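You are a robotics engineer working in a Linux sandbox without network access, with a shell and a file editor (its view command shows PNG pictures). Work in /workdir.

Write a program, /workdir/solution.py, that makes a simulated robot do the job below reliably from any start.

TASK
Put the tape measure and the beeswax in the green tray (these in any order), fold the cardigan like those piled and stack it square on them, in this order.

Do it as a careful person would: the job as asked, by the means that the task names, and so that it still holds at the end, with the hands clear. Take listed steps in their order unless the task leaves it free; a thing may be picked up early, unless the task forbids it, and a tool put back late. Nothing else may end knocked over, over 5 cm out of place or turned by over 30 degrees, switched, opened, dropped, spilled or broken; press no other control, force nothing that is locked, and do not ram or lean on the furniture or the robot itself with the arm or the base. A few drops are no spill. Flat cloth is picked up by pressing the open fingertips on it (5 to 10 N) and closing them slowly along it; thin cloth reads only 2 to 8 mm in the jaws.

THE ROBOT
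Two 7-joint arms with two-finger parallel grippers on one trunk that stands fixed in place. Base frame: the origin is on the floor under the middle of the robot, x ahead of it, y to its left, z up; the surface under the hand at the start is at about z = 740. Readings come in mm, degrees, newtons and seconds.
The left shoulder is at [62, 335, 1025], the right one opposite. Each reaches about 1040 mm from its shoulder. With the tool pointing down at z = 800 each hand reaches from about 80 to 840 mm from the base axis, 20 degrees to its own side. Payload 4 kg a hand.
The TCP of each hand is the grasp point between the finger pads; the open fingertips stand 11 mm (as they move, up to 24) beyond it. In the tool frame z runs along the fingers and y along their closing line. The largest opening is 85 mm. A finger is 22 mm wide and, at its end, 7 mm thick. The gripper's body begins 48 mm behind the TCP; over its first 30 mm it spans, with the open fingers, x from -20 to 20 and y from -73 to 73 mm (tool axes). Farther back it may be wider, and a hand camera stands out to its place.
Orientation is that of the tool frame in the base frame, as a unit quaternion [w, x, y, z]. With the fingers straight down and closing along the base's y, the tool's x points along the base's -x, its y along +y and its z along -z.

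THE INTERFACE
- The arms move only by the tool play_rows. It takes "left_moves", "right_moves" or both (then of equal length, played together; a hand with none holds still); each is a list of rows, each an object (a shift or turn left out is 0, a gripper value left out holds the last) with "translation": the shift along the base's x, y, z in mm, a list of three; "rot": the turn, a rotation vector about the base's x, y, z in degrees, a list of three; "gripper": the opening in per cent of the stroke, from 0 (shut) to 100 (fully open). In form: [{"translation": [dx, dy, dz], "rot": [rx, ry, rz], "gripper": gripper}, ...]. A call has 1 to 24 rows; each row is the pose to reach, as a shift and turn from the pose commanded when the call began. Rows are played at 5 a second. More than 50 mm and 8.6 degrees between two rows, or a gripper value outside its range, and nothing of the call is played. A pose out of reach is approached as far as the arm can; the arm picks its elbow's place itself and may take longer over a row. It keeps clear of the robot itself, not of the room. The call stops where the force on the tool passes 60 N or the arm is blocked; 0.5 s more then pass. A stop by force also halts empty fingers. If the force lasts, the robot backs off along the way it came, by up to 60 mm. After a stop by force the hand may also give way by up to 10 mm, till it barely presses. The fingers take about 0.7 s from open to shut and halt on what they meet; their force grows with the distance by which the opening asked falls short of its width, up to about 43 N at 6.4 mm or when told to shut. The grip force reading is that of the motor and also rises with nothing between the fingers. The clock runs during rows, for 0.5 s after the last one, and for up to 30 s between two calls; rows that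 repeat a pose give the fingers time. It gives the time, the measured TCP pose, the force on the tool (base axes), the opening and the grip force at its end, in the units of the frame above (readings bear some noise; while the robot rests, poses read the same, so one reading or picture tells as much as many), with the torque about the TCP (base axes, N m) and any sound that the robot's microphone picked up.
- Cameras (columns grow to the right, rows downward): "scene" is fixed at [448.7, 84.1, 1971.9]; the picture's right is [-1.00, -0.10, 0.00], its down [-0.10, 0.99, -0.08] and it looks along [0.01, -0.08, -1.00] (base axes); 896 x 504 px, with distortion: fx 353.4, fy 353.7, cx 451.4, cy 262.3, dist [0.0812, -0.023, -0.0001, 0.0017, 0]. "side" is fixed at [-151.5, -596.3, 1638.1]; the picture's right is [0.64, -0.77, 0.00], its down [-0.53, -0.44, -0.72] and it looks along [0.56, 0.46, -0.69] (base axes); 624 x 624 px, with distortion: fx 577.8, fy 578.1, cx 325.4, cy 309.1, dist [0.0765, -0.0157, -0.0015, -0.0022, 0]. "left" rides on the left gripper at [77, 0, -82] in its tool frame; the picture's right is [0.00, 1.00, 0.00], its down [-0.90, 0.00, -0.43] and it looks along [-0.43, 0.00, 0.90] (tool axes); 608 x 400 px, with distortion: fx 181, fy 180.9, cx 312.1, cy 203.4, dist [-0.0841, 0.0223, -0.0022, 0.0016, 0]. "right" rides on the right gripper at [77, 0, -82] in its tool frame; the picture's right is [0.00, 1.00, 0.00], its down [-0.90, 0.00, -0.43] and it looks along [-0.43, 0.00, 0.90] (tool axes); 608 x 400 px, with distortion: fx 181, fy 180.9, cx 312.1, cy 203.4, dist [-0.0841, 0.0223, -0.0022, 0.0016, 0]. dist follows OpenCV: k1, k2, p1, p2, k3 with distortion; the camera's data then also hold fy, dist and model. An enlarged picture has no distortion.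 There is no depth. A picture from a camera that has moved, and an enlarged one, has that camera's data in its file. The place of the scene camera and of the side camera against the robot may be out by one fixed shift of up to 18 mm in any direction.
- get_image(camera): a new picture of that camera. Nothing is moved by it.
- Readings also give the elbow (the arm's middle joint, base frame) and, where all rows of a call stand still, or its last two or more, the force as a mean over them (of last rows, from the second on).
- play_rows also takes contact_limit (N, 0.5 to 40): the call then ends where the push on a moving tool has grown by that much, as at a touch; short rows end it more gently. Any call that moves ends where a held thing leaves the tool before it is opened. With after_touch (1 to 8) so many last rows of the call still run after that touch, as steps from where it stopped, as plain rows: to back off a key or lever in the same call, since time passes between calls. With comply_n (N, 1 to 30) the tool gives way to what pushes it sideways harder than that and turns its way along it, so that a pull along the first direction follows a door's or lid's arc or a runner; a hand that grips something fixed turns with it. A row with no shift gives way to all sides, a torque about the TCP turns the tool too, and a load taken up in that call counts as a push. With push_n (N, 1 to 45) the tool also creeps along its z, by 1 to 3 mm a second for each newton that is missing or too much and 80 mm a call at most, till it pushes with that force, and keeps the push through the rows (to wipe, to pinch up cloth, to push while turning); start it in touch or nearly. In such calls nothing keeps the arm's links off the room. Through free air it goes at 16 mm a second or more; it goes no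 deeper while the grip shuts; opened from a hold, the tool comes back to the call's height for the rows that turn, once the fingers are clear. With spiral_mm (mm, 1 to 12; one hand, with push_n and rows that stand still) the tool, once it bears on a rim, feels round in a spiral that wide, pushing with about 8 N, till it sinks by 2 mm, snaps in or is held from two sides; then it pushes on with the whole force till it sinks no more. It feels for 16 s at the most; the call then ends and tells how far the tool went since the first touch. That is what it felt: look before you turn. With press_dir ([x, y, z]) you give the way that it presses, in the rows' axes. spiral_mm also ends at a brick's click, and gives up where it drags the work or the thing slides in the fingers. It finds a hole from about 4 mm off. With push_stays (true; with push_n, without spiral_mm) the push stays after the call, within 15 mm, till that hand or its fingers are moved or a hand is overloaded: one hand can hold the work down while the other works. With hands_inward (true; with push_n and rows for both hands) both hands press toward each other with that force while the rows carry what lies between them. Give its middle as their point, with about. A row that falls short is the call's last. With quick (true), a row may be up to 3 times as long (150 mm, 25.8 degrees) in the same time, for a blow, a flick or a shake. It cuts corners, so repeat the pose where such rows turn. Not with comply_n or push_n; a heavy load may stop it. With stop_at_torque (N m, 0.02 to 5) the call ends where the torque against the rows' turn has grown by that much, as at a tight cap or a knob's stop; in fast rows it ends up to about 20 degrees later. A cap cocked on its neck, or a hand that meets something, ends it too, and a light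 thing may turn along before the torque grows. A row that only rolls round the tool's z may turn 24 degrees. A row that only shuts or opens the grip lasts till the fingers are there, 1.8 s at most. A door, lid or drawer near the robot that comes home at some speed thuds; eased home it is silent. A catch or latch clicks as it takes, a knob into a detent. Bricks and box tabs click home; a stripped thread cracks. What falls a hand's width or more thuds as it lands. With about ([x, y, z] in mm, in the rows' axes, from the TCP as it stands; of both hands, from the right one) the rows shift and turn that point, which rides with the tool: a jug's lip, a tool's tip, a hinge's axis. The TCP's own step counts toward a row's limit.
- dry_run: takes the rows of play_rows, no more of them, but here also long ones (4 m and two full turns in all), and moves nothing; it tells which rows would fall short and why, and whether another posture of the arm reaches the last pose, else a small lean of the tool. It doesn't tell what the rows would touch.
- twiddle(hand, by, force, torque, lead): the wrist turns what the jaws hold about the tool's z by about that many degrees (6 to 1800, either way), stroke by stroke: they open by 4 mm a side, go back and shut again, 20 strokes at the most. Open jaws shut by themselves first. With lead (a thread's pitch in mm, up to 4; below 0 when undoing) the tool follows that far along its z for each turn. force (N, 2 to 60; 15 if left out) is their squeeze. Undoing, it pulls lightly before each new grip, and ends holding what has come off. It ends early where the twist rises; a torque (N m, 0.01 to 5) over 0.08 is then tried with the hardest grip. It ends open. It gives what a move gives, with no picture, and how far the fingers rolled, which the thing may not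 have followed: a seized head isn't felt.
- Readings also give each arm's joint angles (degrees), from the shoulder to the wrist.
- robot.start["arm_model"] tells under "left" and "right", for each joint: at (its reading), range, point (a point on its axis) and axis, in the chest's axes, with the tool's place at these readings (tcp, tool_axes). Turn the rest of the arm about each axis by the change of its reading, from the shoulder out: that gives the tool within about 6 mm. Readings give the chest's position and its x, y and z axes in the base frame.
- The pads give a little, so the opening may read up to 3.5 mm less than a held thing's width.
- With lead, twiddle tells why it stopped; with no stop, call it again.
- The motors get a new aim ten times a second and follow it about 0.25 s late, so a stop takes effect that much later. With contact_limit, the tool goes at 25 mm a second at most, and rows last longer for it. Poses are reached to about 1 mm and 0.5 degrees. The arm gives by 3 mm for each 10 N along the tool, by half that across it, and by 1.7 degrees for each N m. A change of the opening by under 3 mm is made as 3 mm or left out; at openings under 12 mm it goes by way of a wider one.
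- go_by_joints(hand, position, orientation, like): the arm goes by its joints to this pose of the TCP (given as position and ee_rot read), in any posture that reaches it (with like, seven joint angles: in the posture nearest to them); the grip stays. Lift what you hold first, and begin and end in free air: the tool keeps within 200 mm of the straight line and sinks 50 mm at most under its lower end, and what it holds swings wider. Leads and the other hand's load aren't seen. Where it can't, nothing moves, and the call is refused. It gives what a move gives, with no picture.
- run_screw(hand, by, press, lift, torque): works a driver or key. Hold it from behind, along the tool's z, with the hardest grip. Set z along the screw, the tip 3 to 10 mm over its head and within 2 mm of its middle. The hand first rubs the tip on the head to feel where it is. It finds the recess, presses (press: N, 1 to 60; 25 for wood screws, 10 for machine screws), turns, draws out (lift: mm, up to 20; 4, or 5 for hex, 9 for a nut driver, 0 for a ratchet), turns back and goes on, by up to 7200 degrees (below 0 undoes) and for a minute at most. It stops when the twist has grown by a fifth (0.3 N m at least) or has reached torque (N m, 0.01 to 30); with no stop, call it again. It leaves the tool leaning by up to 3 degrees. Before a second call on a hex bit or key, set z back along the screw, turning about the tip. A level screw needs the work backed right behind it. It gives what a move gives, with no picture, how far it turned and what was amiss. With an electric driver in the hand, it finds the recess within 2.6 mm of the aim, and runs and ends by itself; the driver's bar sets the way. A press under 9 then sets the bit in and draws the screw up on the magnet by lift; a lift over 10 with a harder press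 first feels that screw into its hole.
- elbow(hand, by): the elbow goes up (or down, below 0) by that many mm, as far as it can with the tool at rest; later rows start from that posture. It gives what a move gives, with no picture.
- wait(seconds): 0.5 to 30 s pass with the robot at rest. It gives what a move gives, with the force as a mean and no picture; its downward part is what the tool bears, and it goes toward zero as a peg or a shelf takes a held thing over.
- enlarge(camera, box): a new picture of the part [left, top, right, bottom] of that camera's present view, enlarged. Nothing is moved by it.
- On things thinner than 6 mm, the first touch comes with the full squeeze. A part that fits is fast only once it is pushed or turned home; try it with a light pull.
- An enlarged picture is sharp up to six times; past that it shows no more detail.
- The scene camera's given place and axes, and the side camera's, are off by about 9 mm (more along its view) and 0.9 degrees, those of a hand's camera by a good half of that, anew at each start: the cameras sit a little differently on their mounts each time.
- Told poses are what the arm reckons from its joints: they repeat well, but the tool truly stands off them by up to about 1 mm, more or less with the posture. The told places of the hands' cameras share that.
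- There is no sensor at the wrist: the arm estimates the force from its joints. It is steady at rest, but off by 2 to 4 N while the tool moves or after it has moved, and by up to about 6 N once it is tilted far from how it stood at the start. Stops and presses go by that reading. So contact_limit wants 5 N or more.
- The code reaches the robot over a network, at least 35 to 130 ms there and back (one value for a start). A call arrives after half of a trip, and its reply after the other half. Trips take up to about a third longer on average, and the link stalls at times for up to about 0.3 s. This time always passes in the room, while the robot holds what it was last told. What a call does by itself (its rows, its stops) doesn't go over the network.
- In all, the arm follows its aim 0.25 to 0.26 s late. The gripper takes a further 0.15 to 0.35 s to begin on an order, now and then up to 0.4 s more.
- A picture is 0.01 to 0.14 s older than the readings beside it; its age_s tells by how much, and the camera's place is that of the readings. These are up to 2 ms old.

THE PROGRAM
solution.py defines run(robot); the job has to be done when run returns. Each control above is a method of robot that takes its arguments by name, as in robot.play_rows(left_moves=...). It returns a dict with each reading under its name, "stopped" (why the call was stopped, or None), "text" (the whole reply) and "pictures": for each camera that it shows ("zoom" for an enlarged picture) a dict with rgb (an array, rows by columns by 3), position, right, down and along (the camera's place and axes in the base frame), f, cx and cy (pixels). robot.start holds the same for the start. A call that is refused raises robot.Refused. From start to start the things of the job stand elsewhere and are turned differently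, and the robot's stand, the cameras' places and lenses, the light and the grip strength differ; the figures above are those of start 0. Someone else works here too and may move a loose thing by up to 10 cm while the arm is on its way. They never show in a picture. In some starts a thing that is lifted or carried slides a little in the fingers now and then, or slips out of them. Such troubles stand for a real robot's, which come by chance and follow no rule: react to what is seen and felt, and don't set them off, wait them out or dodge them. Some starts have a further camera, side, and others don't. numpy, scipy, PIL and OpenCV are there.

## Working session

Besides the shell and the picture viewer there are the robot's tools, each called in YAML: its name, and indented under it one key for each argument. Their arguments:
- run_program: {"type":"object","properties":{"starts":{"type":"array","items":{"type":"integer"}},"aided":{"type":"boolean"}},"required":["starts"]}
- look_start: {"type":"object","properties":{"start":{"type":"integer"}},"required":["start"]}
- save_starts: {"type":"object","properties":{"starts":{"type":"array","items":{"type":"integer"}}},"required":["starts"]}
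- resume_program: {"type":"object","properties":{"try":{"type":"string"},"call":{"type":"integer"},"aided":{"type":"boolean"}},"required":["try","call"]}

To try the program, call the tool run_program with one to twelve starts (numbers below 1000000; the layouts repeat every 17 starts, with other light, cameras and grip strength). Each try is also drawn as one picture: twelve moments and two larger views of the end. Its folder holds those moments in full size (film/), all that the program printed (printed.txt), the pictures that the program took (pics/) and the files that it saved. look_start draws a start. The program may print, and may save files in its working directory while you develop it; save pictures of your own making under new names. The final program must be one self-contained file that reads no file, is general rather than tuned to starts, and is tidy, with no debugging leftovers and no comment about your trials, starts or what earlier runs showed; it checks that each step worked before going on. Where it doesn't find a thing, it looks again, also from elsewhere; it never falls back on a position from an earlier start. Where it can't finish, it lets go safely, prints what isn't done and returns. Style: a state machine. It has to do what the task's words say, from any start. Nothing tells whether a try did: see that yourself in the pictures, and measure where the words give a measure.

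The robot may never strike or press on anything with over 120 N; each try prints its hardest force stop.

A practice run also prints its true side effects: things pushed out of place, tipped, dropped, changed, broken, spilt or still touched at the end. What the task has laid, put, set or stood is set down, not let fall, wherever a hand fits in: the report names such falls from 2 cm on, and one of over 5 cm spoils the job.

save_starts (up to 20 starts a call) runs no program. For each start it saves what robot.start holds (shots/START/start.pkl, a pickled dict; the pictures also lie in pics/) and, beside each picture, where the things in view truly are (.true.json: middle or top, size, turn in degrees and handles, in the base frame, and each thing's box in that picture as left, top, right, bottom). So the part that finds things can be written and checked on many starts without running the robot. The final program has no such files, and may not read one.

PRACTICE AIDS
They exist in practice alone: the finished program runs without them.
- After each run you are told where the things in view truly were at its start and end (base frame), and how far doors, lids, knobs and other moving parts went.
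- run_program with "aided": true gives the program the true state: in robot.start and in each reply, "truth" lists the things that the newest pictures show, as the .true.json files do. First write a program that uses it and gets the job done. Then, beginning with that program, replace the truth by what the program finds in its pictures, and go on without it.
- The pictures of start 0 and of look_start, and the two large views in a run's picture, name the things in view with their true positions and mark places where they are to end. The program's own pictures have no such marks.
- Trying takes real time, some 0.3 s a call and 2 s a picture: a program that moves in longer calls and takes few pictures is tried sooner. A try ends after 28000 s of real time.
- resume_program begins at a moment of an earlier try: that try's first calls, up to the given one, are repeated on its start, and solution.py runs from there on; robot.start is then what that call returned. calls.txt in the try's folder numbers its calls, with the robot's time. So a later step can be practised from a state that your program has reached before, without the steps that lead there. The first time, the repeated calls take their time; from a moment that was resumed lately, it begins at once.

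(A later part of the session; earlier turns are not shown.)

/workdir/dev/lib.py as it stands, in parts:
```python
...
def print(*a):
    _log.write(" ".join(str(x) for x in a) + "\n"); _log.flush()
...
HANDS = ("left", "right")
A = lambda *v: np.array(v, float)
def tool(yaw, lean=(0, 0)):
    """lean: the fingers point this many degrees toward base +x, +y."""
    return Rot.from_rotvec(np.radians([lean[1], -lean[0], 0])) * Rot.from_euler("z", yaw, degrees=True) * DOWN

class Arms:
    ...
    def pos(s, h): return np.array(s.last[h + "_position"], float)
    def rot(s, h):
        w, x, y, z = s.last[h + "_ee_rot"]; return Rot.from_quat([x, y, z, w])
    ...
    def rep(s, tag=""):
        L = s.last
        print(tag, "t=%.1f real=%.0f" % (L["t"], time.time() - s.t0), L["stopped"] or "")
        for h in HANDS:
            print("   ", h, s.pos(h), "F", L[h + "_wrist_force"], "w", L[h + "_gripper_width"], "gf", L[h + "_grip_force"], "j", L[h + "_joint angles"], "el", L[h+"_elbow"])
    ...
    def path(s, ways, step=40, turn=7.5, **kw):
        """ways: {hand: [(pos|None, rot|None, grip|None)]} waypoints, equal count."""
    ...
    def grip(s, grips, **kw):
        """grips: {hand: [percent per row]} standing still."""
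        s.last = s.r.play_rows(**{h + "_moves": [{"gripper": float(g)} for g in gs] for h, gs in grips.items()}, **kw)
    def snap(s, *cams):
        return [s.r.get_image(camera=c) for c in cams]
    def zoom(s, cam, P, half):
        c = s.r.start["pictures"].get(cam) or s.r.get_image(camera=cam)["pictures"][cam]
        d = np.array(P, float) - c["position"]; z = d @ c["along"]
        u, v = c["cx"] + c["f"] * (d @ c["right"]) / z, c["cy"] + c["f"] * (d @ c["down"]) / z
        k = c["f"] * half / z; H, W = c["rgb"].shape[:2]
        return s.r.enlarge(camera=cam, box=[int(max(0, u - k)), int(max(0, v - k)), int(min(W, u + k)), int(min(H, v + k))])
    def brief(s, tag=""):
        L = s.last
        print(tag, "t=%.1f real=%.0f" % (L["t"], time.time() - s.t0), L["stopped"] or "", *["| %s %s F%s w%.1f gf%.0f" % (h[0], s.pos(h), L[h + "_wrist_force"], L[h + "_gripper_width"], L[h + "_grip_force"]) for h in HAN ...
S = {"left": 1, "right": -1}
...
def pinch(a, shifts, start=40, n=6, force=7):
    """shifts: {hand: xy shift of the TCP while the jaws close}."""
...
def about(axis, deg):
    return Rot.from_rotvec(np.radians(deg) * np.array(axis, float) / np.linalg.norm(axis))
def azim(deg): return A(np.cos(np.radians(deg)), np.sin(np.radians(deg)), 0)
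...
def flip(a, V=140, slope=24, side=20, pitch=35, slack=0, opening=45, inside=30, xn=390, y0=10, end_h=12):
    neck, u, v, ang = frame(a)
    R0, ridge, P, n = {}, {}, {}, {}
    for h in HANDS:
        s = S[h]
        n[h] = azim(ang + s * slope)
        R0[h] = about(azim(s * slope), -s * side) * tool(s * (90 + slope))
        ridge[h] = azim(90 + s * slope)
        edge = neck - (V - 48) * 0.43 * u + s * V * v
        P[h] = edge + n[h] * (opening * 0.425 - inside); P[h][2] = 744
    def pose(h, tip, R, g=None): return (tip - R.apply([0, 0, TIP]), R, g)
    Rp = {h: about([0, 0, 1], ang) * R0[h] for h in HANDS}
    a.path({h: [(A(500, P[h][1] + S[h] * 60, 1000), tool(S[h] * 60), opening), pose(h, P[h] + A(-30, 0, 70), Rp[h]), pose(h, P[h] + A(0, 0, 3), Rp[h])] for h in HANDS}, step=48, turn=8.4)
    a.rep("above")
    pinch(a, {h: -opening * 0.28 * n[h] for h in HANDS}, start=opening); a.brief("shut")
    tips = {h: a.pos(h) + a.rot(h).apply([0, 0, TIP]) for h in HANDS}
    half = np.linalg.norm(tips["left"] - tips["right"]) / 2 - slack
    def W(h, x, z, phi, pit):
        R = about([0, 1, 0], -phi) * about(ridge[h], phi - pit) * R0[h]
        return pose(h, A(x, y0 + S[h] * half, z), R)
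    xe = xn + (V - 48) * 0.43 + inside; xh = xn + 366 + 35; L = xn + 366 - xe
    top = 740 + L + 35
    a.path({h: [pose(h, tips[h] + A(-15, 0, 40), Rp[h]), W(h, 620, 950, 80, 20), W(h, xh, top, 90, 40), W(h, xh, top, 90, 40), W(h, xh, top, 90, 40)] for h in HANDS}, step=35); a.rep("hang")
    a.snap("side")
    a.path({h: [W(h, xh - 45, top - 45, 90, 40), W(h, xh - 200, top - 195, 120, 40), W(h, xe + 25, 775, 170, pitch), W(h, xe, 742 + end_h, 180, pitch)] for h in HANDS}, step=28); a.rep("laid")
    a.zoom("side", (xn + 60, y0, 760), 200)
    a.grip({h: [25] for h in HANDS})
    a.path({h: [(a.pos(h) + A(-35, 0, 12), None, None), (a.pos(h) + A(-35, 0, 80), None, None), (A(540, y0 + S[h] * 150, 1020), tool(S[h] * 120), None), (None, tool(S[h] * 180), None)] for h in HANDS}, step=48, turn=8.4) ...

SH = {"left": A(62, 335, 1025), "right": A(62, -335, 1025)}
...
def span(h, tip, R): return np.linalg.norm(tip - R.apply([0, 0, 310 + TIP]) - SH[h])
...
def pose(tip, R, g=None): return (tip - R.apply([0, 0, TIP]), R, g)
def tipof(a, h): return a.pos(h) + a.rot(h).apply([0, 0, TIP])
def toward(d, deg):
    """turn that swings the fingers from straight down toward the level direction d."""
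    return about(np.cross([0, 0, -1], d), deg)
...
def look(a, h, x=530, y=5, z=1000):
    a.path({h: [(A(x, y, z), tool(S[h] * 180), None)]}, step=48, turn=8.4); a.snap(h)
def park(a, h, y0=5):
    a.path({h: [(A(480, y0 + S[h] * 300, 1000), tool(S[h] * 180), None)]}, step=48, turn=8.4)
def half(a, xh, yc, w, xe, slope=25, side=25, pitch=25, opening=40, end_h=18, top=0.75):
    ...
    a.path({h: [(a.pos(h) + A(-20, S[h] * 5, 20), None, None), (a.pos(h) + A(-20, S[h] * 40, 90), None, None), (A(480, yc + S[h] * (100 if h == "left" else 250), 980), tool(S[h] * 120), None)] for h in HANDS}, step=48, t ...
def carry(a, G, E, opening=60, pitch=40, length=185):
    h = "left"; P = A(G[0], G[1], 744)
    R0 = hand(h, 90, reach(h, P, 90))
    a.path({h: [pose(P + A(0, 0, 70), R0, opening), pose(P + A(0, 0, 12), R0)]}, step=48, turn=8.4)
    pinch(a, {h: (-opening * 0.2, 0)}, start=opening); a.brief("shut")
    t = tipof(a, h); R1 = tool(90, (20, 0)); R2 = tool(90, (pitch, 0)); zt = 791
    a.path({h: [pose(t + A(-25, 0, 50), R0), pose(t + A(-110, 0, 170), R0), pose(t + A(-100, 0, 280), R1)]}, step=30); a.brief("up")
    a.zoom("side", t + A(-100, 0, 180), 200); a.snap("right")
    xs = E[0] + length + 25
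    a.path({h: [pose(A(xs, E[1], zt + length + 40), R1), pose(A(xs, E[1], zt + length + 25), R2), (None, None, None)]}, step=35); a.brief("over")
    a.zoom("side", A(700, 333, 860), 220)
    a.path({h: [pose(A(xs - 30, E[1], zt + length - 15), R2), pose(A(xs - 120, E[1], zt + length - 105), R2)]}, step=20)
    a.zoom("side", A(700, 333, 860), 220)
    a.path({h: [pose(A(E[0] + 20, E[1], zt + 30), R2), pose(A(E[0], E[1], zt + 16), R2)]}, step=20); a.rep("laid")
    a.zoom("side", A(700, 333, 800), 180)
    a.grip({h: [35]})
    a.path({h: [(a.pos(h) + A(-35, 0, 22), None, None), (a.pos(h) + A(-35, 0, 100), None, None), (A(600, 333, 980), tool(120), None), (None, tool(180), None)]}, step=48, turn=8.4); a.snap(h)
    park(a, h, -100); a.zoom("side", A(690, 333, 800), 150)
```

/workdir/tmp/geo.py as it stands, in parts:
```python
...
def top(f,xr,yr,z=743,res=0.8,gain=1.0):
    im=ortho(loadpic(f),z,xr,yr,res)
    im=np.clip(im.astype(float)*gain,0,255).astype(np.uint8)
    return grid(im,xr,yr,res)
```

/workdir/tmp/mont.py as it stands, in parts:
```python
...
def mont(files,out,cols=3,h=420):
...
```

View /workdir/tmp/a.png

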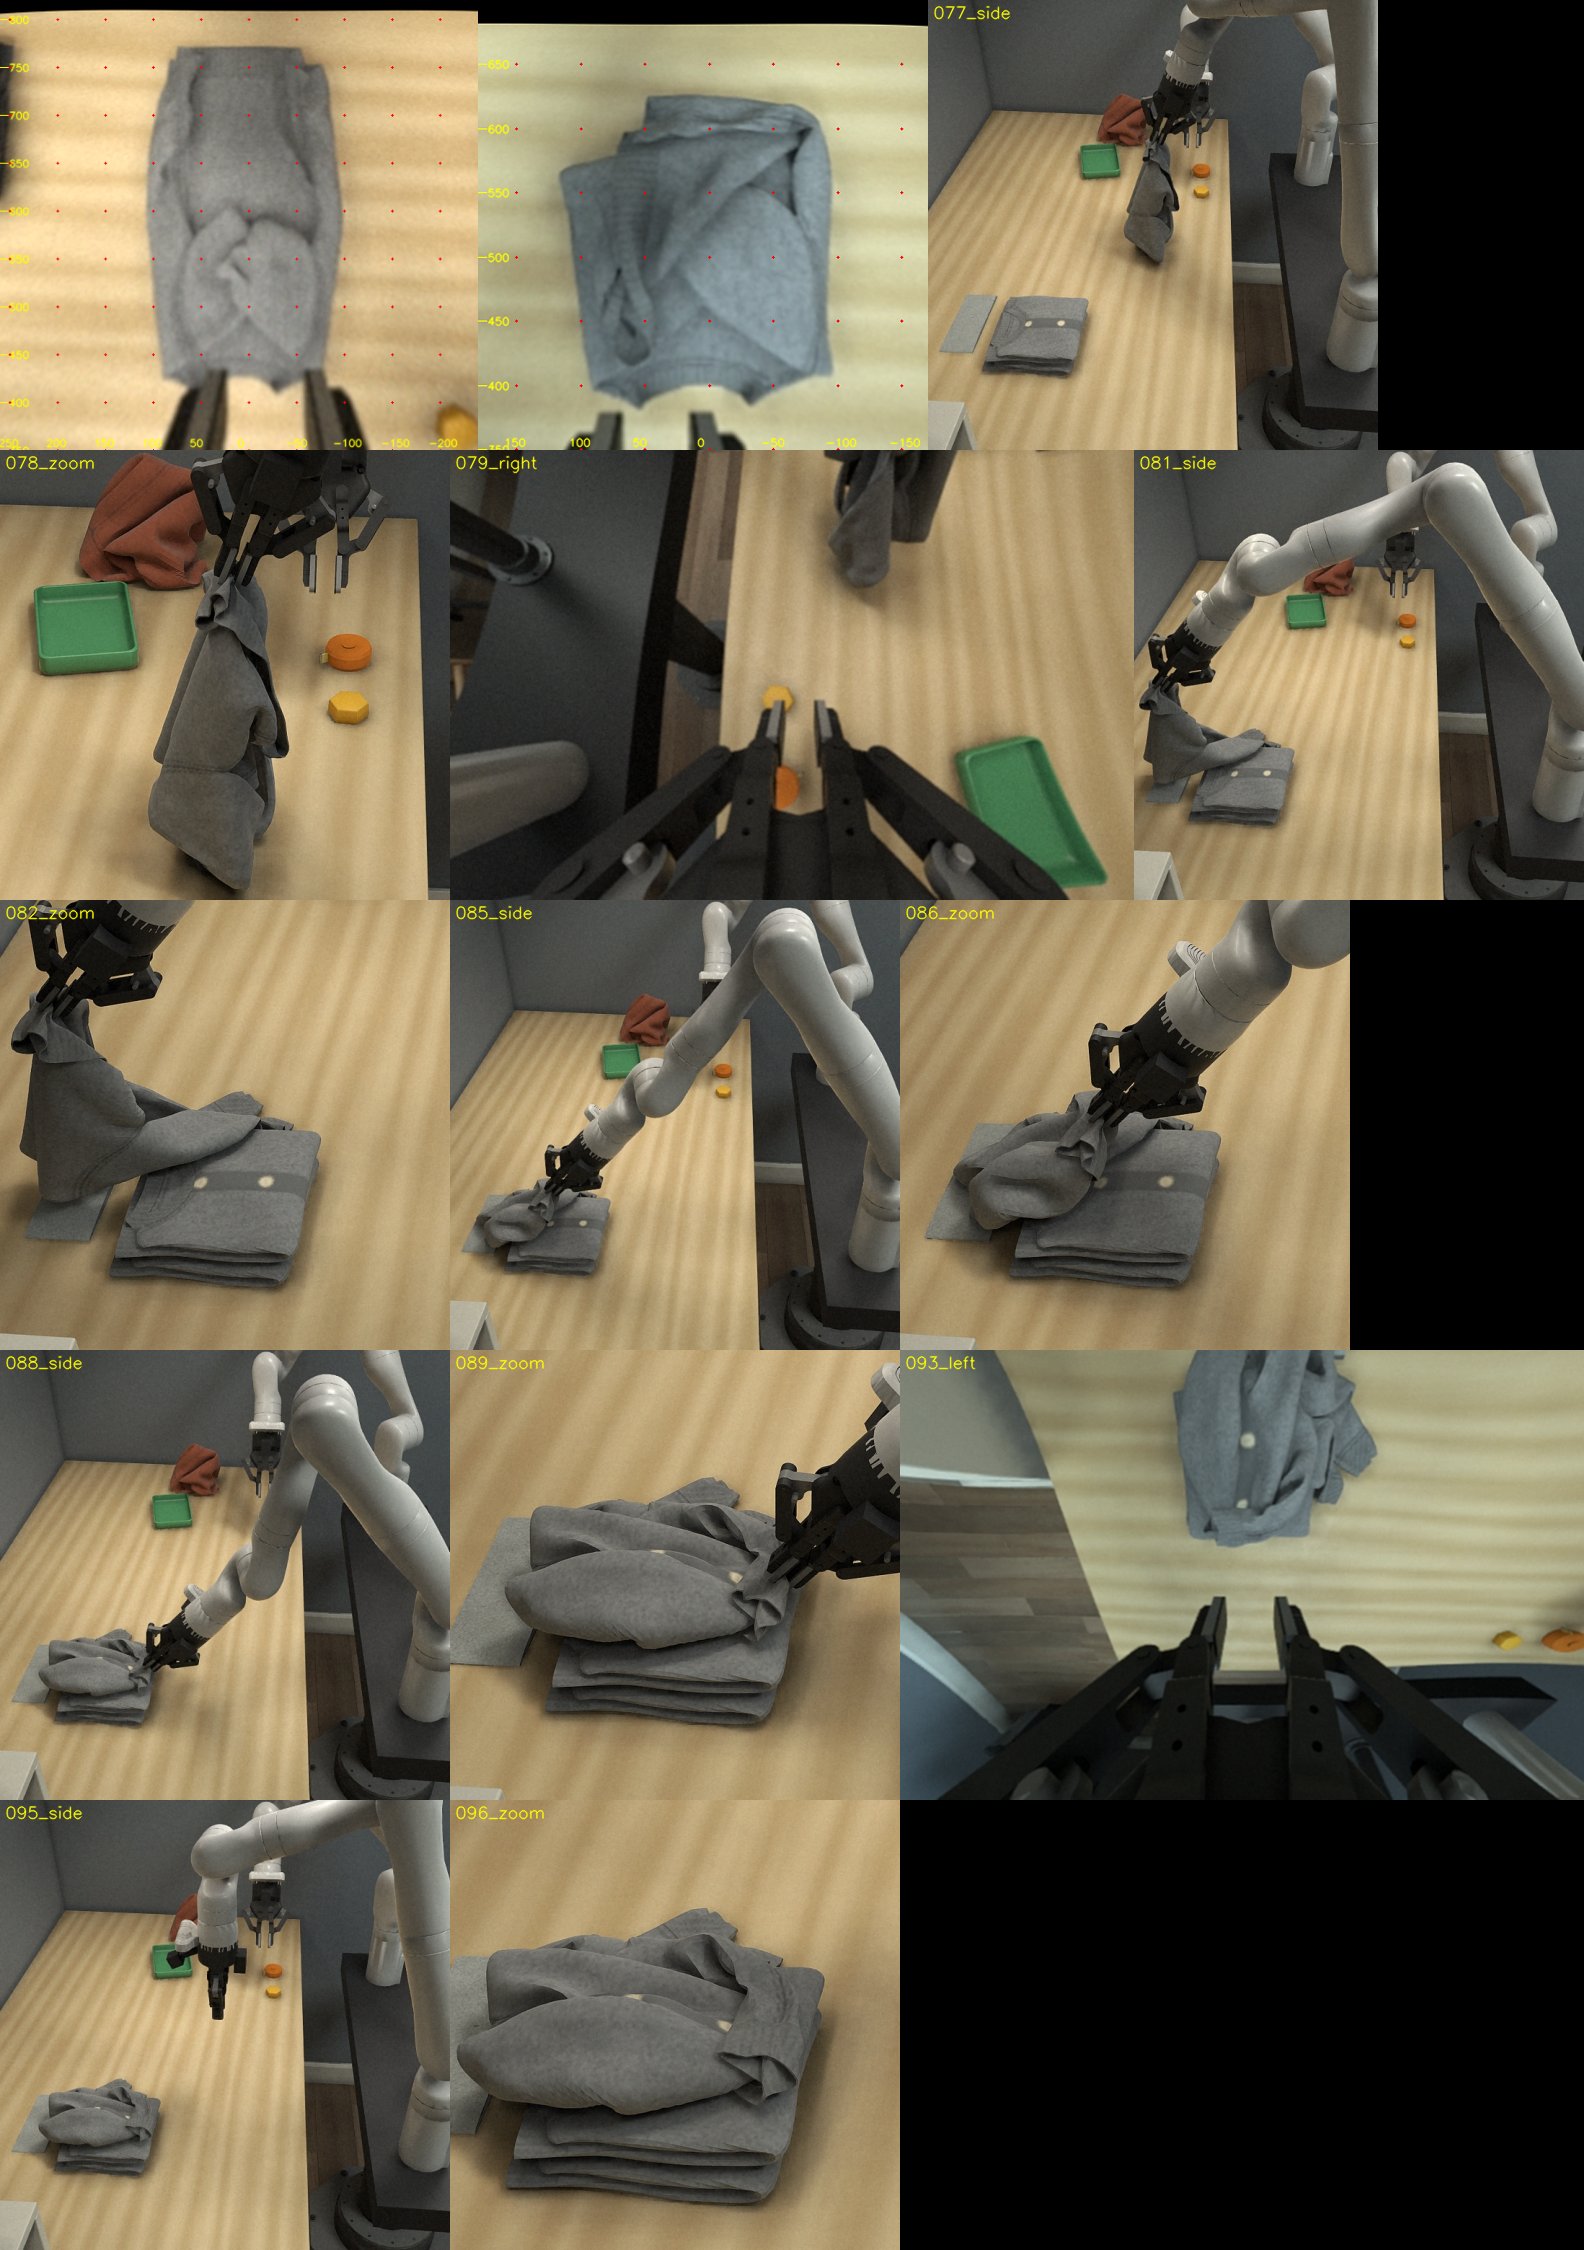

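```bash
cd /workdir; sed -n '36,46p' runs/008_start4/calls.txt | cut -c1-100
python3 - <<'E'
s=open('dev/lib.py').read()
s=s.replace("pinch(a, {h: -opening * 0.28 * n[h] for h in HANDS}, start=opening); a.brief(\"shut\")\n    tips = {h: tipof(a, h) for h in HANDS}\n    L = (tips","pinch(a, {h: -opening * 0.38 * n[h] for h in HANDS}, start=opening); a.brief(\"shut\")\n    tips = {h: tipof(a, h) for h in HANDS}\n    L = (tips")
s=s[:s.index("def carry(")]
s+='''
def leaned(h, tip, R, far=700):
    d = tip - SH[h]; d[2] = 0; d /= np.linalg.norm(d)
    for k in range(0, 70):
        if span(h, tip, toward(d, k) * R) < far: break
    return toward(d, k) * R
def carry(a, xg, yc, w, pile, slope=25, side=20, opening=65, hang=150, zt=791, near=-92, end=60):
    R0, R1, P, n = {}, {}, {}, {}
    for h in HANDS:
        s = S[h]
        n[h] = azim(180 - s * slope)
        R0[h] = about(azim(-s * slope), -s * side) * tool(s * (90 - slope))
        R1[h] = about(azim(s * slope), -s * side) * tool(s * (90 + slope))
        P[h] = A(xg, yc + s * w, 744)
    a.path({h: [pose(P[h] + A(0, S[h] * 30, 100), R0[h], opening), pose(P[h] + A(0, 0, 10), R0[h])] for h in HANDS}, step=48, turn=8.4); a.rep("above")
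    pinch(a, {h: -opening * 0.38 * n[h] for h in HANDS}, start=opening); a.brief("shut")
    tips = {h: tipof(a, h) for h in HANDS}
    w = (tips["left"][1] - tips["right"][1]) / 2
    Rm = {h: about([1, 0, 0], -S[h] * side) * tool(S[h] * 90) for h in HANDS}
    a.path({h: [pose(tips[h] + A(20, 0, 40), R0[h]), pose(tips[h] + A(110, 0, 150), Rm[h]), pose(tips[h] + A(130, 0, hang + 90), Rm[h])] for h in HANDS}, step=30); a.brief("up")
    a.zoom("side", A(570, yc, 900), 200)
    def W(h, x, z, R):
        t = A(pile[0] + x, pile[1] + S[h] * w, zt + z)
        return pose(t, leaned(h, t, R))
    a.path({h: [W(h, near - 10, hang + 40, Rm[h]), (None, None, None)] for h in HANDS}, step=35); a.rep("over")
    a.zoom("side", A(680, 333, 860), 220)
    a.path({h: [W(h, near - 10, hang + 10, Rm[h]), W(h, near + 60, hang - 55, R1[h])] for h in HANDS}, step=20)
    a.zoom("side", A(680, 333, 860), 220)
    a.path({h: [W(h, end - 20, 32, R1[h]), W(h, end, 16, R1[h])] for h in HANDS}, step=20); a.rep("laid")
    a.zoom("side", A(700, 333, 800), 180)
    a.grip({h: [25] for h in HANDS})
    a.path({h: [(a.pos(h) + A(-3, 0, 40) - a.rot(h).apply([0, 0, 10]), None, None), (a.pos(h) + A(-30, S[h] * 30, 100), None, None)] for h in HANDS}, step=48, turn=8.4)
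    a.path({"left": [(A(640, 333, 1040), tool(180), None)], "right": [(A(480, -100, 1000), tool(-120), None)]}, step=48, turn=8.4); a.snap("left")
    park(a, "left", -100); a.zoom("side", A(690, 333, 800), 150)
'''
open('dev/lib.py','w').write(s)
E
cat > dev/e8.py <<'E'
def run(robot):
    a = Arms(robot)
    a.path({h: [(A(560, 5 + S[h] * 200, 950), tool(S[h] * 140), None)] for h in HANDS}, step=48, turn=8.4)
    half(a, 746, 5, 68, 452, opening=55, slope=20)
    look(a, "left", x=470, y=40, z=950)
    a.path({h: [(A(460, 5 + S[h] * 160, 930), tool(S[h] * 100), None)] for h in HANDS}, step=48, turn=8.4)
    carry(a, 432, 5, 70, (690, 333))
E
cat dev/lib.py dev/e8.py > solution.py
```

```text
36 81.1 s play_rows
37 83.4 s play_rows
38 86.0 s play_rows
39 88.2 s play_rows
40 89.6 s play_rows
41 91.0 s play_rows
42 92.6 s play_rows
43 92.7 s get_image
44 94.3 s play_rows
45 96.5 s play_rows
46 99.1 s play_rows
```

resume_program:
  try: "008_start4"
  call: 43

```text
start 4: the program ran to its end; ended at 143 s after 30 calls; force stops 0; side effects: none; picture: runs/009_start4/film.png
truly, at the start (base frame, mm): tape measure middle [373.0, -330.0, 751.0], turned 28.0 degrees; green tray top [674.0, -358.0, 745.0], turned 12.0 degrees; beeswax middle [370.0, -221.0, 750.0], turned 85.0 degrees; grey cardigan middle [524.0, 10.0, 742.0], its own corners (two of the hem, then the upper outer ends) [[428.0, 365.0, 746.0], [418.0, -342.0, 746.0], [663.0, -156.0, 741.0], [668.0, 172.0, 741.0]], the middle of its top edge [707.0, 8.0, 742.0], 100% lying open; folded cardigan middle [690.0, 333.0, 778.0], turned -89.0 degrees; folded cardigan middle [696.0, 341.0, 753.0], turned -91.0 degrees; green tray middle [674.0, -358.0, 752.0], turned 12.0 degrees
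truly, at the end (base frame, mm): tape measure middle [373.0, -330.0, 751.0], turned 28.0 degrees; green tray top [674.0, -358.0, 745.0], turned 12.0 degrees; beeswax middle [370.0, -221.0, 750.0], turned 85.0 degrees; grey cardigan middle [698.0, 329.0, 810.0], its own corners (two of the hem, then the upper outer ends) [[697.0, 341.0, 825.0], [707.0, 312.0, 823.0], [757.0, 307.0, 813.0], [742.0, 345.0, 812.0]], the middle of its top edge [751.0, 343.0, 835.0], 21% lying open; folded cardigan middle [690.0, 333.0, 778.0], turned -89.0 degrees; folded cardigan middle [696.0, 341.0, 753.0], turned -91.0 degrees; green tray middle [674.0, -358.0, 752.0], turned 12.0 degrees
```

```bash
cd /workdir/tmp; cat ../runs/009_start4/log.txt | cut -c1-200; python3 -c "
from geo import *; from mont import mont
fs=sorted(glob.glob('../runs/009_start4/pics/*.png'))
fs=[f for f in fs if int(f.split('/')[-1][:3])>60 and 'side' not in f]
print(fs)
ims=[top(fs[0],(350,700),(-170,180),res=0.8,gain=1.2)]+fs[1:5]+[top(fs[5],(540,860),(180,500),z=800,res=0.7,gain=1.2)]+fs[6:]
mont(ims,'a.png',4,450)"
```

```text
left span 649.4966817524884
right span 651.5742383090599
above t=98.0 real=11 
    left [742.7  82.1 769.3] F [-2.0, 0.1, 0.6] w 46.8 gf 0.1 j [15.4, 64.3, 11.3, 56.5, -40.7, 53.1, 81.9] el [426.8, 233.9, 1206.1]
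    right [742.6 -71.6 769.6] F [-0.1, -0.8, -1.6] w 46.8 gf 0.1 j [10.1, 64.6, -4.6, 55.4, -22.5, 48.8, 71.8] el [435.0, -269.0, 1206.0]
shut t=100.6 real=26  | l [726.3  72.7 769.6] F[-0.9, 0.8, 6.7] w4.1 gf8 | r [727.4 -62.1 769.7] F[2.8, -1.8, 6.8] w2.4 gf21
laid t=104.3 real=52 
    left [445.3  75.9 773.4] F [0.0, -0.2, 2.2] w 3.6 gf 5.8 j [-16.5, 54.3, -46.9, 127.8, -31.7, -14.0, 138.8] el [383.0, 434.0, 1274.1]
    right [445.2 -64.7 772.6] F [1.4, -1.2, 4.1] w 1.9 gf 20.3 j [-10.5, 50.9, -40.1, 127.1, -10.4, -11.8, 114.2] el [378.0, -396.0, 1293.0]
away t=110.4 real=82 
    left [479.8 104.5 978.6] F [0.8, 1.7, -1.1] w 18.5 gf 0.1 j [49.0, 27.7, 32.8, 86.6, -15.9, 70.3, 46.2] el [195.0, 183.8, 1395.9]
    right [ 478.6 -244.7  975.7] F [-1.2, 0.8, -1.1] w 19.2 gf 0.0 j [5.0, 20.6, -8.1, 94.9, 2.4, 65.1, 46.2] el [206.9, -323.2, 1419.0]
above t=119.0 real=96 
    left [435.1  81.9 774.3] F [-1.0, 1.3, 0.3] w 55.7 gf 0.2 j [22.4, 42.4, 3.8, 106.7, -37.2, 39.0, 126.5] el [325.2, 227.0, 1335.0]
    right [435.  -71.7 774.4] F [-0.1, -1.0, 0.5] w 55.2 gf 0.9 j [2.7, 46.7, -27.8, 105.3, -0.4, 31.9, 92.8] el [364.0, -321.9, 1314.9]
shut t=122.7 real=142  | l [457.5  69.4 773.3] F[-0.6, 2.0, 8.7] w6.0 gf20 | r [456.7 -58.8 774.1] F[-3.4, -2.3, 14.1] w6.7 gf8
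up t=125.6 real=182  | l [ 583.2   71.2 1008.8] F[-0.9, 1.1, -0.4] w5.5 gf19 | r [ 582.9  -59.4 1007.6] F[-0.4, -0.3, -1.1] w6.0 gf6
over t=128.8 real=216 
    left [ 588.7  397.3 1001.9] F [-1.0, 1.3, -0.9] w 5.5 gf 19.8 j [-7.3, 37.2, 21.2, 66.8, -30.4, 87.9, 119.1] el [313.0, 368.0, 1359.0]
    right [585.1 264.6 999.9] F [-0.9, -0.5, -0.9] w 6.0 gf 6.2 j [37.0, 55.0, -18.1, 37.2, -0.8, 61.8, 47.7] el [337.9, -128.0, 1268.0]
laid t=133.3 real=268 
    left [746.9 396.7 829.3] F [-2.1, 0.2, 1.3] w 5.5 gf 19.1 j [-6.5, 61.6, 21.9, 50.3, -41.6, 72.0, 95.8] el [428.1, 377.9, 1222.9]
    right [741.2 264.  827. ] F [-0.4, 0.1, 3.6] w 6.0 gf 6.3 j [33.9, 72.9, -13.2, 36.3, -1.8, 29.9, 34.8] el [397.0, -110.0, 1150.0]
['../runs/009_start4/pics/072_left.png', '../runs/009_start4/pics/079_zoom.png', '../runs/009_start4/pics/082_zoom.png', '../runs/009_start4/pics/086_zoom.png', '../runs/009_start4/pics/089_zoom.png', '../runs/009_start4/pics/094_left.png', '../runs/009_start4/pics/097_zoom.png']
```

View /workdir/tmp/a.png

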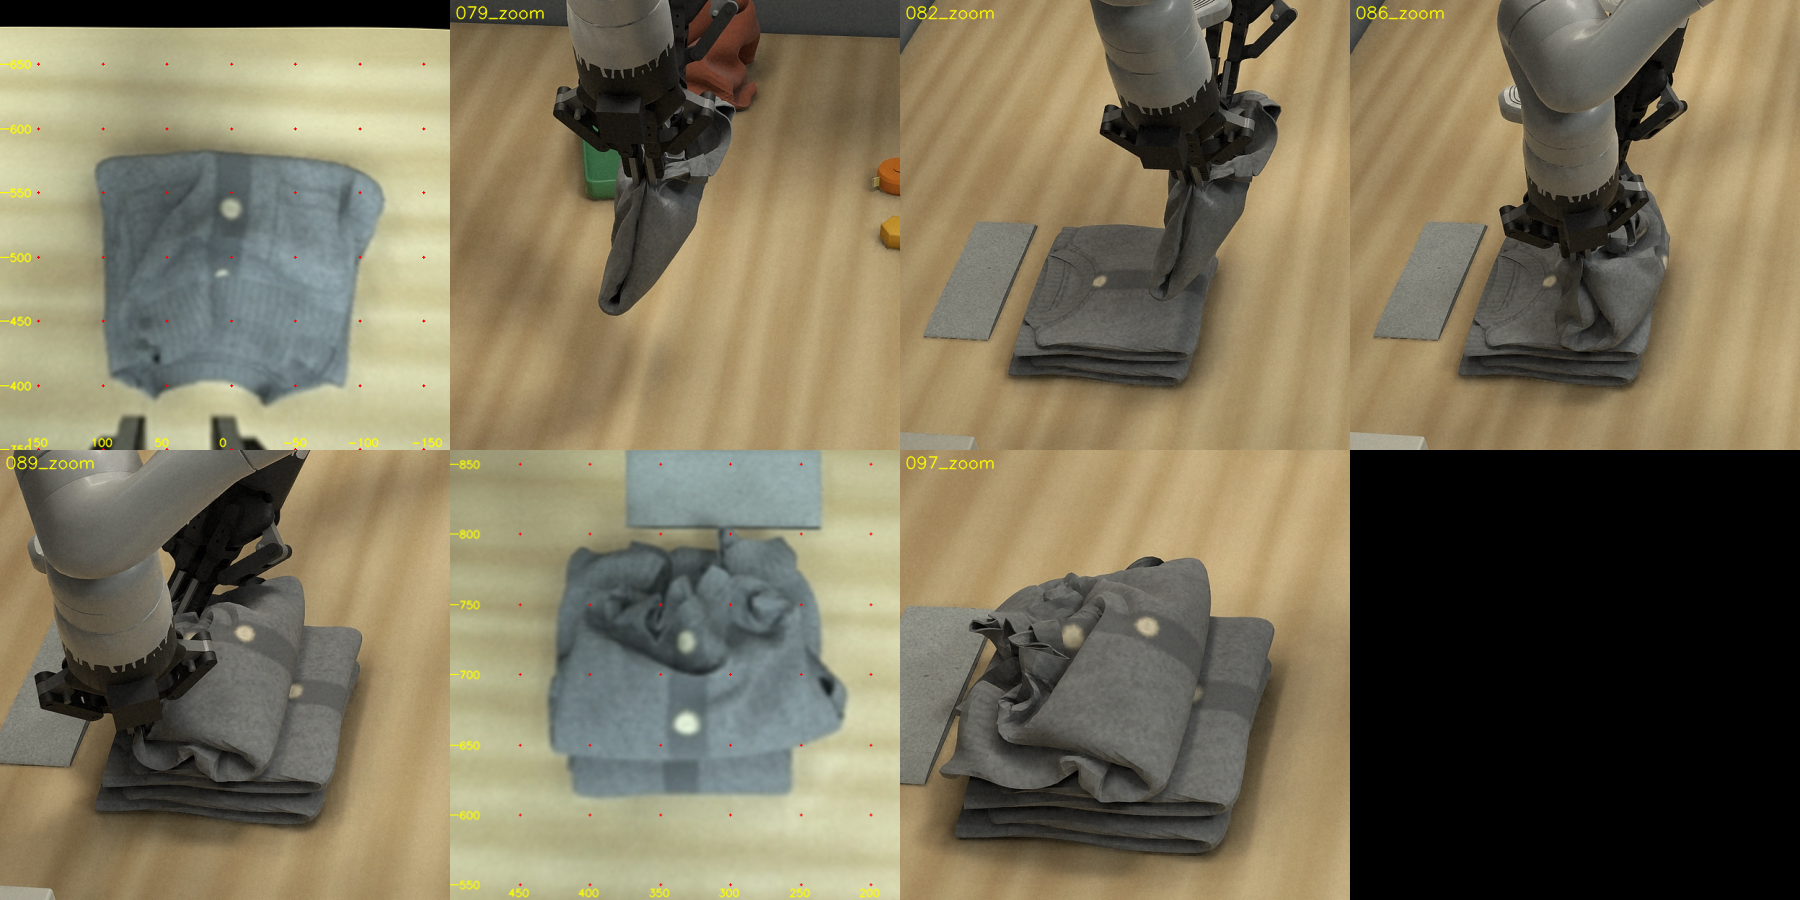

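```bash
cd /workdir; sed -n '43,56p' runs/009_start4/calls.txt | cut -c1-100
python3 - <<'E'
s=open('dev/lib.py').read()
s=s[:s.index("def carry(")]
s+='''
def lean2(R, s, out, fwd=0): return toward(A(1, 0, 0), fwd) * toward(A(0, -s, 0), out) * R
def carry(a, xg, yc, w, pile, slope=90, out0=8, out=30, opening=50, hang=150, zt=791, near=-92, end=60, lead=45, endz=16):
    R0, P, n = {}, {}, {}
    for h in HANDS:
        s = S[h]
        n[h] = azim(180 - s * slope)
        R0[h] = about(azim(-s * slope), -s * 20 * np.cos(np.radians(slope))) * lean2(tool(s * (90 - slope)), s, out0)
        P[h] = A(xg, yc + s * w, 744)
    a.path({h: [pose(P[h] + A(0, S[h] * 30, 100), R0[h], opening), pose(P[h] + A(0, 0, 12), R0[h])] for h in HANDS}, step=48, turn=8.4); a.rep("above")
    pinch(a, {h: -opening * 0.38 * n[h] for h in HANDS}, start=opening); a.brief("shut")
    tips = {h: tipof(a, h) for h in HANDS}
    w = (tips["left"][1] - tips["right"][1]) / 2
    Rt = lambda h, k: lean2(tool(S[h] * (90 + k * slope)), S[h], out)
    a.path({h: [pose(tips[h] + A(20, 0, 40), Rt(h, -0.7)), pose(tips[h] + A(110, 0, 150), Rt(h, -0.2)), pose(tips[h] + A(130, 0, hang + 90), Rt(h, 0))] for h in HANDS}, step=30); a.brief("up")
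    def W(h, x, z, k):
        t = A(pile[0] + x, pile[1] + S[h] * w, zt + z)
        return pose(t, leaned(h, t, Rt(h, k)))
    a.path({h: [W(h, near - lead, hang + 40, 0.1), (None, None, None)] for h in HANDS}, step=35); a.rep("over")
    a.zoom("side", A(640, 333, 860), 200)
    a.path({h: [W(h, near - lead + 10, hang + 10, 0.2), W(h, near + 45, hang - 55, 0.6)] for h in HANDS}, step=20)
    a.zoom("side", A(660, 333, 840), 200)
    a.path({h: [W(h, end - 25, endz + 22, 0.95), W(h, end, endz, 1)] for h in HANDS}, step=20); a.rep("laid")
    a.zoom("side", A(700, 333, 800), 160)
    a.grip({h: [25] for h in HANDS})
    a.path({h: [(a.pos(h) + A(0, S[h] * 25, 15), None, None), (a.pos(h) + A(-30, S[h] * 40, 100), None, None)] for h in HANDS}, step=48, turn=8.4)
    a.path({"left": [(A(640, 333, 1040), tool(180), None)], "right": [(A(480, -100, 1000), tool(-150), None)]}, step=48, turn=8.4); a.snap("left")
    park(a, "left", -100); a.zoom("side", A(690, 333, 800), 150)
'''
open('dev/lib.py','w').write(s)
E
cat > dev/e9.py <<'E'
def run(robot):
    a = Arms(robot)
    a.path({h: [(A(470, 5 + S[h] * 180, 930), lean2(tool(S[h] * 90), S[h], 15), None)] for h in HANDS}, step=48, turn=8.4)
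    carry(a, 445, 7, 76, (690, 333), out0=14, end=55)
E
cat dev/lib.py dev/e9.py > solution.py
cat > tmp/fin.py <<'E'
import sys
from geo import *; from mont import mont
d=sys.argv[1]
fs=sorted(glob.glob(f'../runs/{d}/pics/*.png'))
z=[f for f in fs if 'zoom' in f][-4:]; l=[f for f in fs if 'left' in f][-1]
mont(z+[top(l,(540,860),(180,500),z=805,res=0.7,gain=1.2)],'a.png',5,400)
E
```

```text
43 92.7 s get_image
44 95.1 s play_rows
45 98.0 s play_rows
46 100.6 s play_rows
47 104.3 s play_rows
48 106.5 s play_rows
49 110.4 s play_rows
50 113.3 s play_rows
51 113.4 s get_image
52 116.8 s play_rows
53 119.0 s play_rows
54 122.7 s play_rows
55 125.6 s play_rows
56 125.7 s get_image
```

resume_program:
  try: "009_start4"
  call: 51

```text
start 4: the program ran to its end; ended at 143 s after 20 calls; force stops 0; side effects: none; picture: runs/010_start4/film.png
truly, at the start (base frame, mm): tape measure middle [373.0, -330.0, 751.0], turned 28.0 degrees; green tray top [674.0, -358.0, 745.0], turned 12.0 degrees; beeswax middle [370.0, -221.0, 750.0], turned 85.0 degrees; grey cardigan middle [524.0, 10.0, 742.0], its own corners (two of the hem, then the upper outer ends) [[428.0, 365.0, 746.0], [418.0, -342.0, 746.0], [663.0, -156.0, 741.0], [668.0, 172.0, 741.0]], the middle of its top edge [707.0, 8.0, 742.0], 100% lying open; folded cardigan middle [690.0, 333.0, 778.0], turned -89.0 degrees; folded cardigan middle [696.0, 341.0, 753.0], turned -91.0 degrees; green tray middle [674.0, -358.0, 752.0], turned 12.0 degrees
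truly, at the end (base frame, mm): tape measure middle [373.0, -330.0, 751.0], turned 28.0 degrees; green tray top [674.0, -358.0, 745.0], turned 12.0 degrees; beeswax middle [370.0, -221.0, 750.0], turned 85.0 degrees; grey cardigan middle [689.0, 328.0, 808.0], its own corners (two of the hem, then the upper outer ends) [[707.0, 336.0, 807.0], [739.0, 303.0, 801.0], [759.0, 295.0, 802.0], [732.0, 344.0, 797.0]], the middle of its top edge [741.0, 319.0, 827.0], 22% lying open; folded cardigan middle [690.0, 333.0, 778.0], turned -89.0 degrees; folded cardigan middle [696.0, 341.0, 753.0], turned -91.0 degrees; green tray middle [674.0, -358.0, 752.0], turned 12.0 degrees
```

```bash
cd /workdir/tmp; cat ../runs/010_start4/log.txt | cut -c1-200; python3 fin.py 010_start4
```

```text
above t=120.4 real=16 
    left [445.2  88.3 777.5] F [-1.0, 1.2, 0.8] w 42.5 gf 0.0 j [8.4, 41.5, -21.7, 111.1, 3.8, 23.5, 152.5] el [334.8, 294.9, 1342.1]
    right [445.3 -74.5 777.4] F [0.2, 0.0, -0.8] w 42.0 gf 0.1 j [4.2, 44.4, -31.4, 109.4, 21.7, 25.8, 134.1] el [352.0, -315.0, 1328.0]
shut t=123.0 real=49  | l [445.1  67.4 771.8] F[-0.9, 1.7, 5.6] w8.4 gf6 | r [445.9 -53.6 772.4] F[-1.5, -2.3, 6.5] w8.9 gf22
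up t=126.8 real=134  | l [ 575.3   72.4 1007.8] F[-2.2, 1.4, 0.1] w7.7 gf3 | r [ 574.8  -59.3 1007.2] F[0.2, -1.8, -1.9] w7.2 gf18
over t=129.7 real=170 
    left [552.3 399.7 999. ] F [-2.6, 1.3, 0.4] w 7.7 gf 3.3 j [-29.5, 35.9, -8.8, 73.1, -22.8, 83.8, 108.3] el [271.1, 455.8, 1366.0]
    right [553.  266.7 999.3] F [-0.2, -0.4, -0.3] w 7.2 gf 17.5 j [36.2, 54.9, -18.8, 37.9, -6.5, 65.3, 38.6] el [340.2, -131.9, 1269.1]
laid t=134.9 real=232 
    left [743.1 398.7 827.1] F [-3.7, 1.8, 1.9] w 5.3 gf 30.0 j [-16.6, 68.7, 7.6, 36.4, -36.7, 83.2, 28.5] el [433.8, 448.0, 1177.0]
    right [739.5 260.9 822.5] F [-1.1, -1.0, 3.0] w 6.7 gf 15.9 j [25.8, 76.8, -20.9, 36.2, -28.0, 32.2, 1.2] el [431.1, -157.0, 1122.9]
```

View /workdir/tmp/a.png

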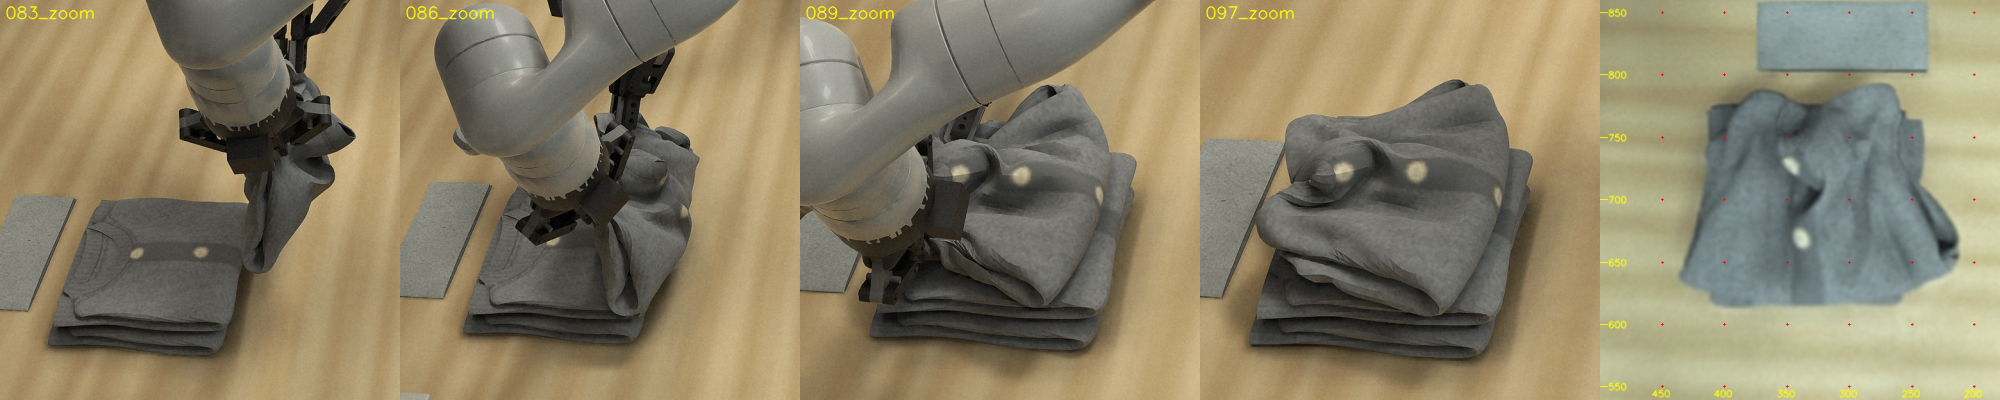

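```bash
cd /workdir; python3 - <<'E'
s=open('dev/lib.py').read()
s=s[:s.index("def carry(")]
s+='''
def carry(a, xg, yc, w, pile, slope=45, side=20, opening=52, hang=160, zt=791, near=-92, end=65, lead=40, endz=16, pitch=25, cap=15):
    P, n = {}, {}
    def Rt(h, phi, pit):
        s = S[h]
        R0 = about(azim(-s * slope), -s * (side - cap * np.sin(np.radians(phi)))) * tool(s * (90 - slope))
        return about([0, 1, 0], phi) * about(azim(90 - s * slope), pit - phi) * R0
    for h in HANDS:
        n[h] = azim(180 - S[h] * slope); P[h] = A(xg, yc + S[h] * w, 744)
    a.path({h: [pose(P[h] + A(0, S[h] * 30, 100), Rt(h, 0, 0), opening), pose(P[h] + A(0, 0, 12), Rt(h, 0, 0))] for h in HANDS}, step=48, turn=8.4); a.rep("above")
    pinch(a, {h: -opening * 0.38 * n[h] for h in HANDS}, start=opening); a.brief("shut")
    tips = {h: tipof(a, h) for h in HANDS}
    w = (tips["left"][1] - tips["right"][1]) / 2
    a.path({h: [pose(tips[h] + A(20, 0, 40), Rt(h, 35, 5)), pose(tips[h] + A(110, 0, 150), Rt(h, 80, 10)), pose(tips[h] + A(130, 0, hang + 90), Rt(h, 90, 10))] for h in HANDS}, step=30); a.brief("up")
    def W(h, x, z, phi, pit):
        t = A(pile[0] + x, pile[1] + S[h] * w, zt + z)
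        return pose(t, leaned(h, t, Rt(h, phi, pit)))
    a.path({h: [W(h, near - lead, hang + 40, 90, 10), (None, None, None)] for h in HANDS}, step=35); a.rep("over")
    a.zoom("side", A(640, 333, 860), 200)
    a.path({h: [W(h, near - lead + 10, hang + 10, 95, 10), W(h, near + 45, hang - 55, 125, 15)] for h in HANDS}, step=20)
    a.zoom("side", A(660, 333, 840), 200)
    a.path({h: [W(h, end - 25, endz + 22, 170, pitch), W(h, end, endz, 180, pitch)] for h in HANDS}, step=20); a.rep("laid")
    a.zoom("side", A(700, 333, 800), 160)
    a.grip({h: [25] for h in HANDS})
    a.path({h: [(a.pos(h) + A(12, S[h] * 15, 8), None, None), (a.pos(h) + A(0, S[h] * 25, 50), None, None), (a.pos(h) + A(-30, S[h] * 40, 100), None, None)] for h in HANDS}, step=48, turn=8.4)
    a.path({"left": [(A(640, 333, 1040), tool(180), None)], "right": [(A(480, -100, 1000), tool(-150), None)]}, step=48, turn=8.4); a.snap("left")
    park(a, "left", -100); a.zoom("side", A(690, 333, 800), 150)
'''
open('dev/lib.py','w').write(s)
E
cat > dev/e9.py <<'E'
def run(robot):
    a = Arms(robot)
    a.path({h: [(A(470, 5 + S[h] * 180, 930), lean2(tool(S[h] * 90), S[h], 15), None)] for h in HANDS}, step=48, turn=8.4)
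    carry(a, 430, 6, 76, (690, 333))
E
cat dev/lib.py dev/e9.py > solution.py
```

```text
(no output)
```

resume_program:
  try: "009_start4"
  call: 51

```text
start 4: the program ran to its end; ended at 143 s after 20 calls; force stops 0; side effects: none; picture: runs/011_start4/film.png
truly, at the start (base frame, mm): tape measure middle [373.0, -330.0, 751.0], turned 28.0 degrees; green tray top [674.0, -358.0, 745.0], turned 12.0 degrees; beeswax middle [370.0, -221.0, 750.0], turned 85.0 degrees; grey cardigan middle [524.0, 10.0, 742.0], its own corners (two of the hem, then the upper outer ends) [[428.0, 365.0, 746.0], [418.0, -342.0, 746.0], [663.0, -156.0, 741.0], [668.0, 172.0, 741.0]], the middle of its top edge [707.0, 8.0, 742.0], 100% lying open; folded cardigan middle [690.0, 333.0, 778.0], turned -89.0 degrees; folded cardigan middle [696.0, 341.0, 753.0], turned -91.0 degrees; green tray middle [674.0, -358.0, 752.0], turned 12.0 degrees
truly, at the end (base frame, mm): tape measure middle [373.0, -330.0, 751.0], turned 28.0 degrees; green tray top [674.0, -358.0, 745.0], turned 12.0 degrees; beeswax middle [370.0, -221.0, 750.0], turned 85.0 degrees; grey cardigan middle [686.0, 332.0, 811.0], its own corners (two of the hem, then the upper outer ends) [[691.0, 347.0, 826.0], [705.0, 322.0, 809.0], [759.0, 306.0, 808.0], [733.0, 347.0, 807.0]], the middle of its top edge [728.0, 312.0, 813.0], 20% lying open; folded cardigan middle [690.0, 333.0, 778.0], turned -89.0 degrees; folded cardigan middle [696.0, 341.0, 753.0], turned -91.0 degrees; green tray middle [674.0, -358.0, 752.0], turned 12.0 degrees
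```

```bash
cd /workdir/tmp; cat ../runs/011_start4/log.txt | cut -c1-200; python3 fin.py 011_start4
```

```text
above t=119.3 real=15 
    left [435.1  86.8 776.6] F [0.1, 1.0, 0.0] w 44.4 gf 0.2 j [23.9, 44.8, 5.5, 99.9, -30.1, 48.4, 138.0] el [334.2, 214.9, 1323.0]
    right [434.9 -75.2 776.9] F [0.4, -0.6, -0.6] w 43.9 gf 0.1 j [4.5, 49.3, -27.9, 97.6, 3.2, 44.1, 107.6] el [377.0, -311.1, 1300.9]
shut t=122.4 real=52  | l [447.8  71.1 772.2] F[-1.6, 2.8, 6.7] w3.1 gf29 | r [448.5 -59.7 774.5] F[-2.3, -0.8, 10.5] w4.3 gf19
up t=125.6 real=95  | l [ 576.3   82.5 1012.4] F[-3.0, 2.3, 0.7] w2.9 gf29 | r [ 575.4  -71.2 1012.5] F[-0.3, -0.1, -1.2] w4.1 gf18
over t=129.1 real=135 
    left [ 561.5  409.2 1004.8] F [-3.6, 2.8, -0.2] w 2.9 gf 30.0 j [-26.9, 52.3, 6.6, 52.8, -41.3, 111.7, 123.6] el [355.0, 485.8, 1281.9]
    right [ 562.   256.3 1005.2] F [-0.6, 0.1, -0.6] w 4.1 gf 18.7 j [21.8, 59.5, -33.7, 44.3, -20.0, 60.1, 65.8] el [397.2, -201.9, 1240.9]
laid t=134.1 real=189 
    left [752.2 404.9 826.3] F [-3.0, 0.5, 2.2] w 2.4 gf 30.2 j [-14.9, 70.1, 18.1, 35.2, -48.1, 85.3, 74.2] el [441.0, 437.1, 1166.0]
    right [749.1 255.6 821.1] F [-1.6, -0.3, 0.8] w 4.1 gf 18.5 j [21.7, 79.6, -29.8, 36.8, -27.9, 30.0, 51.0] el [446.0, -183.0, 1104.0]
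```

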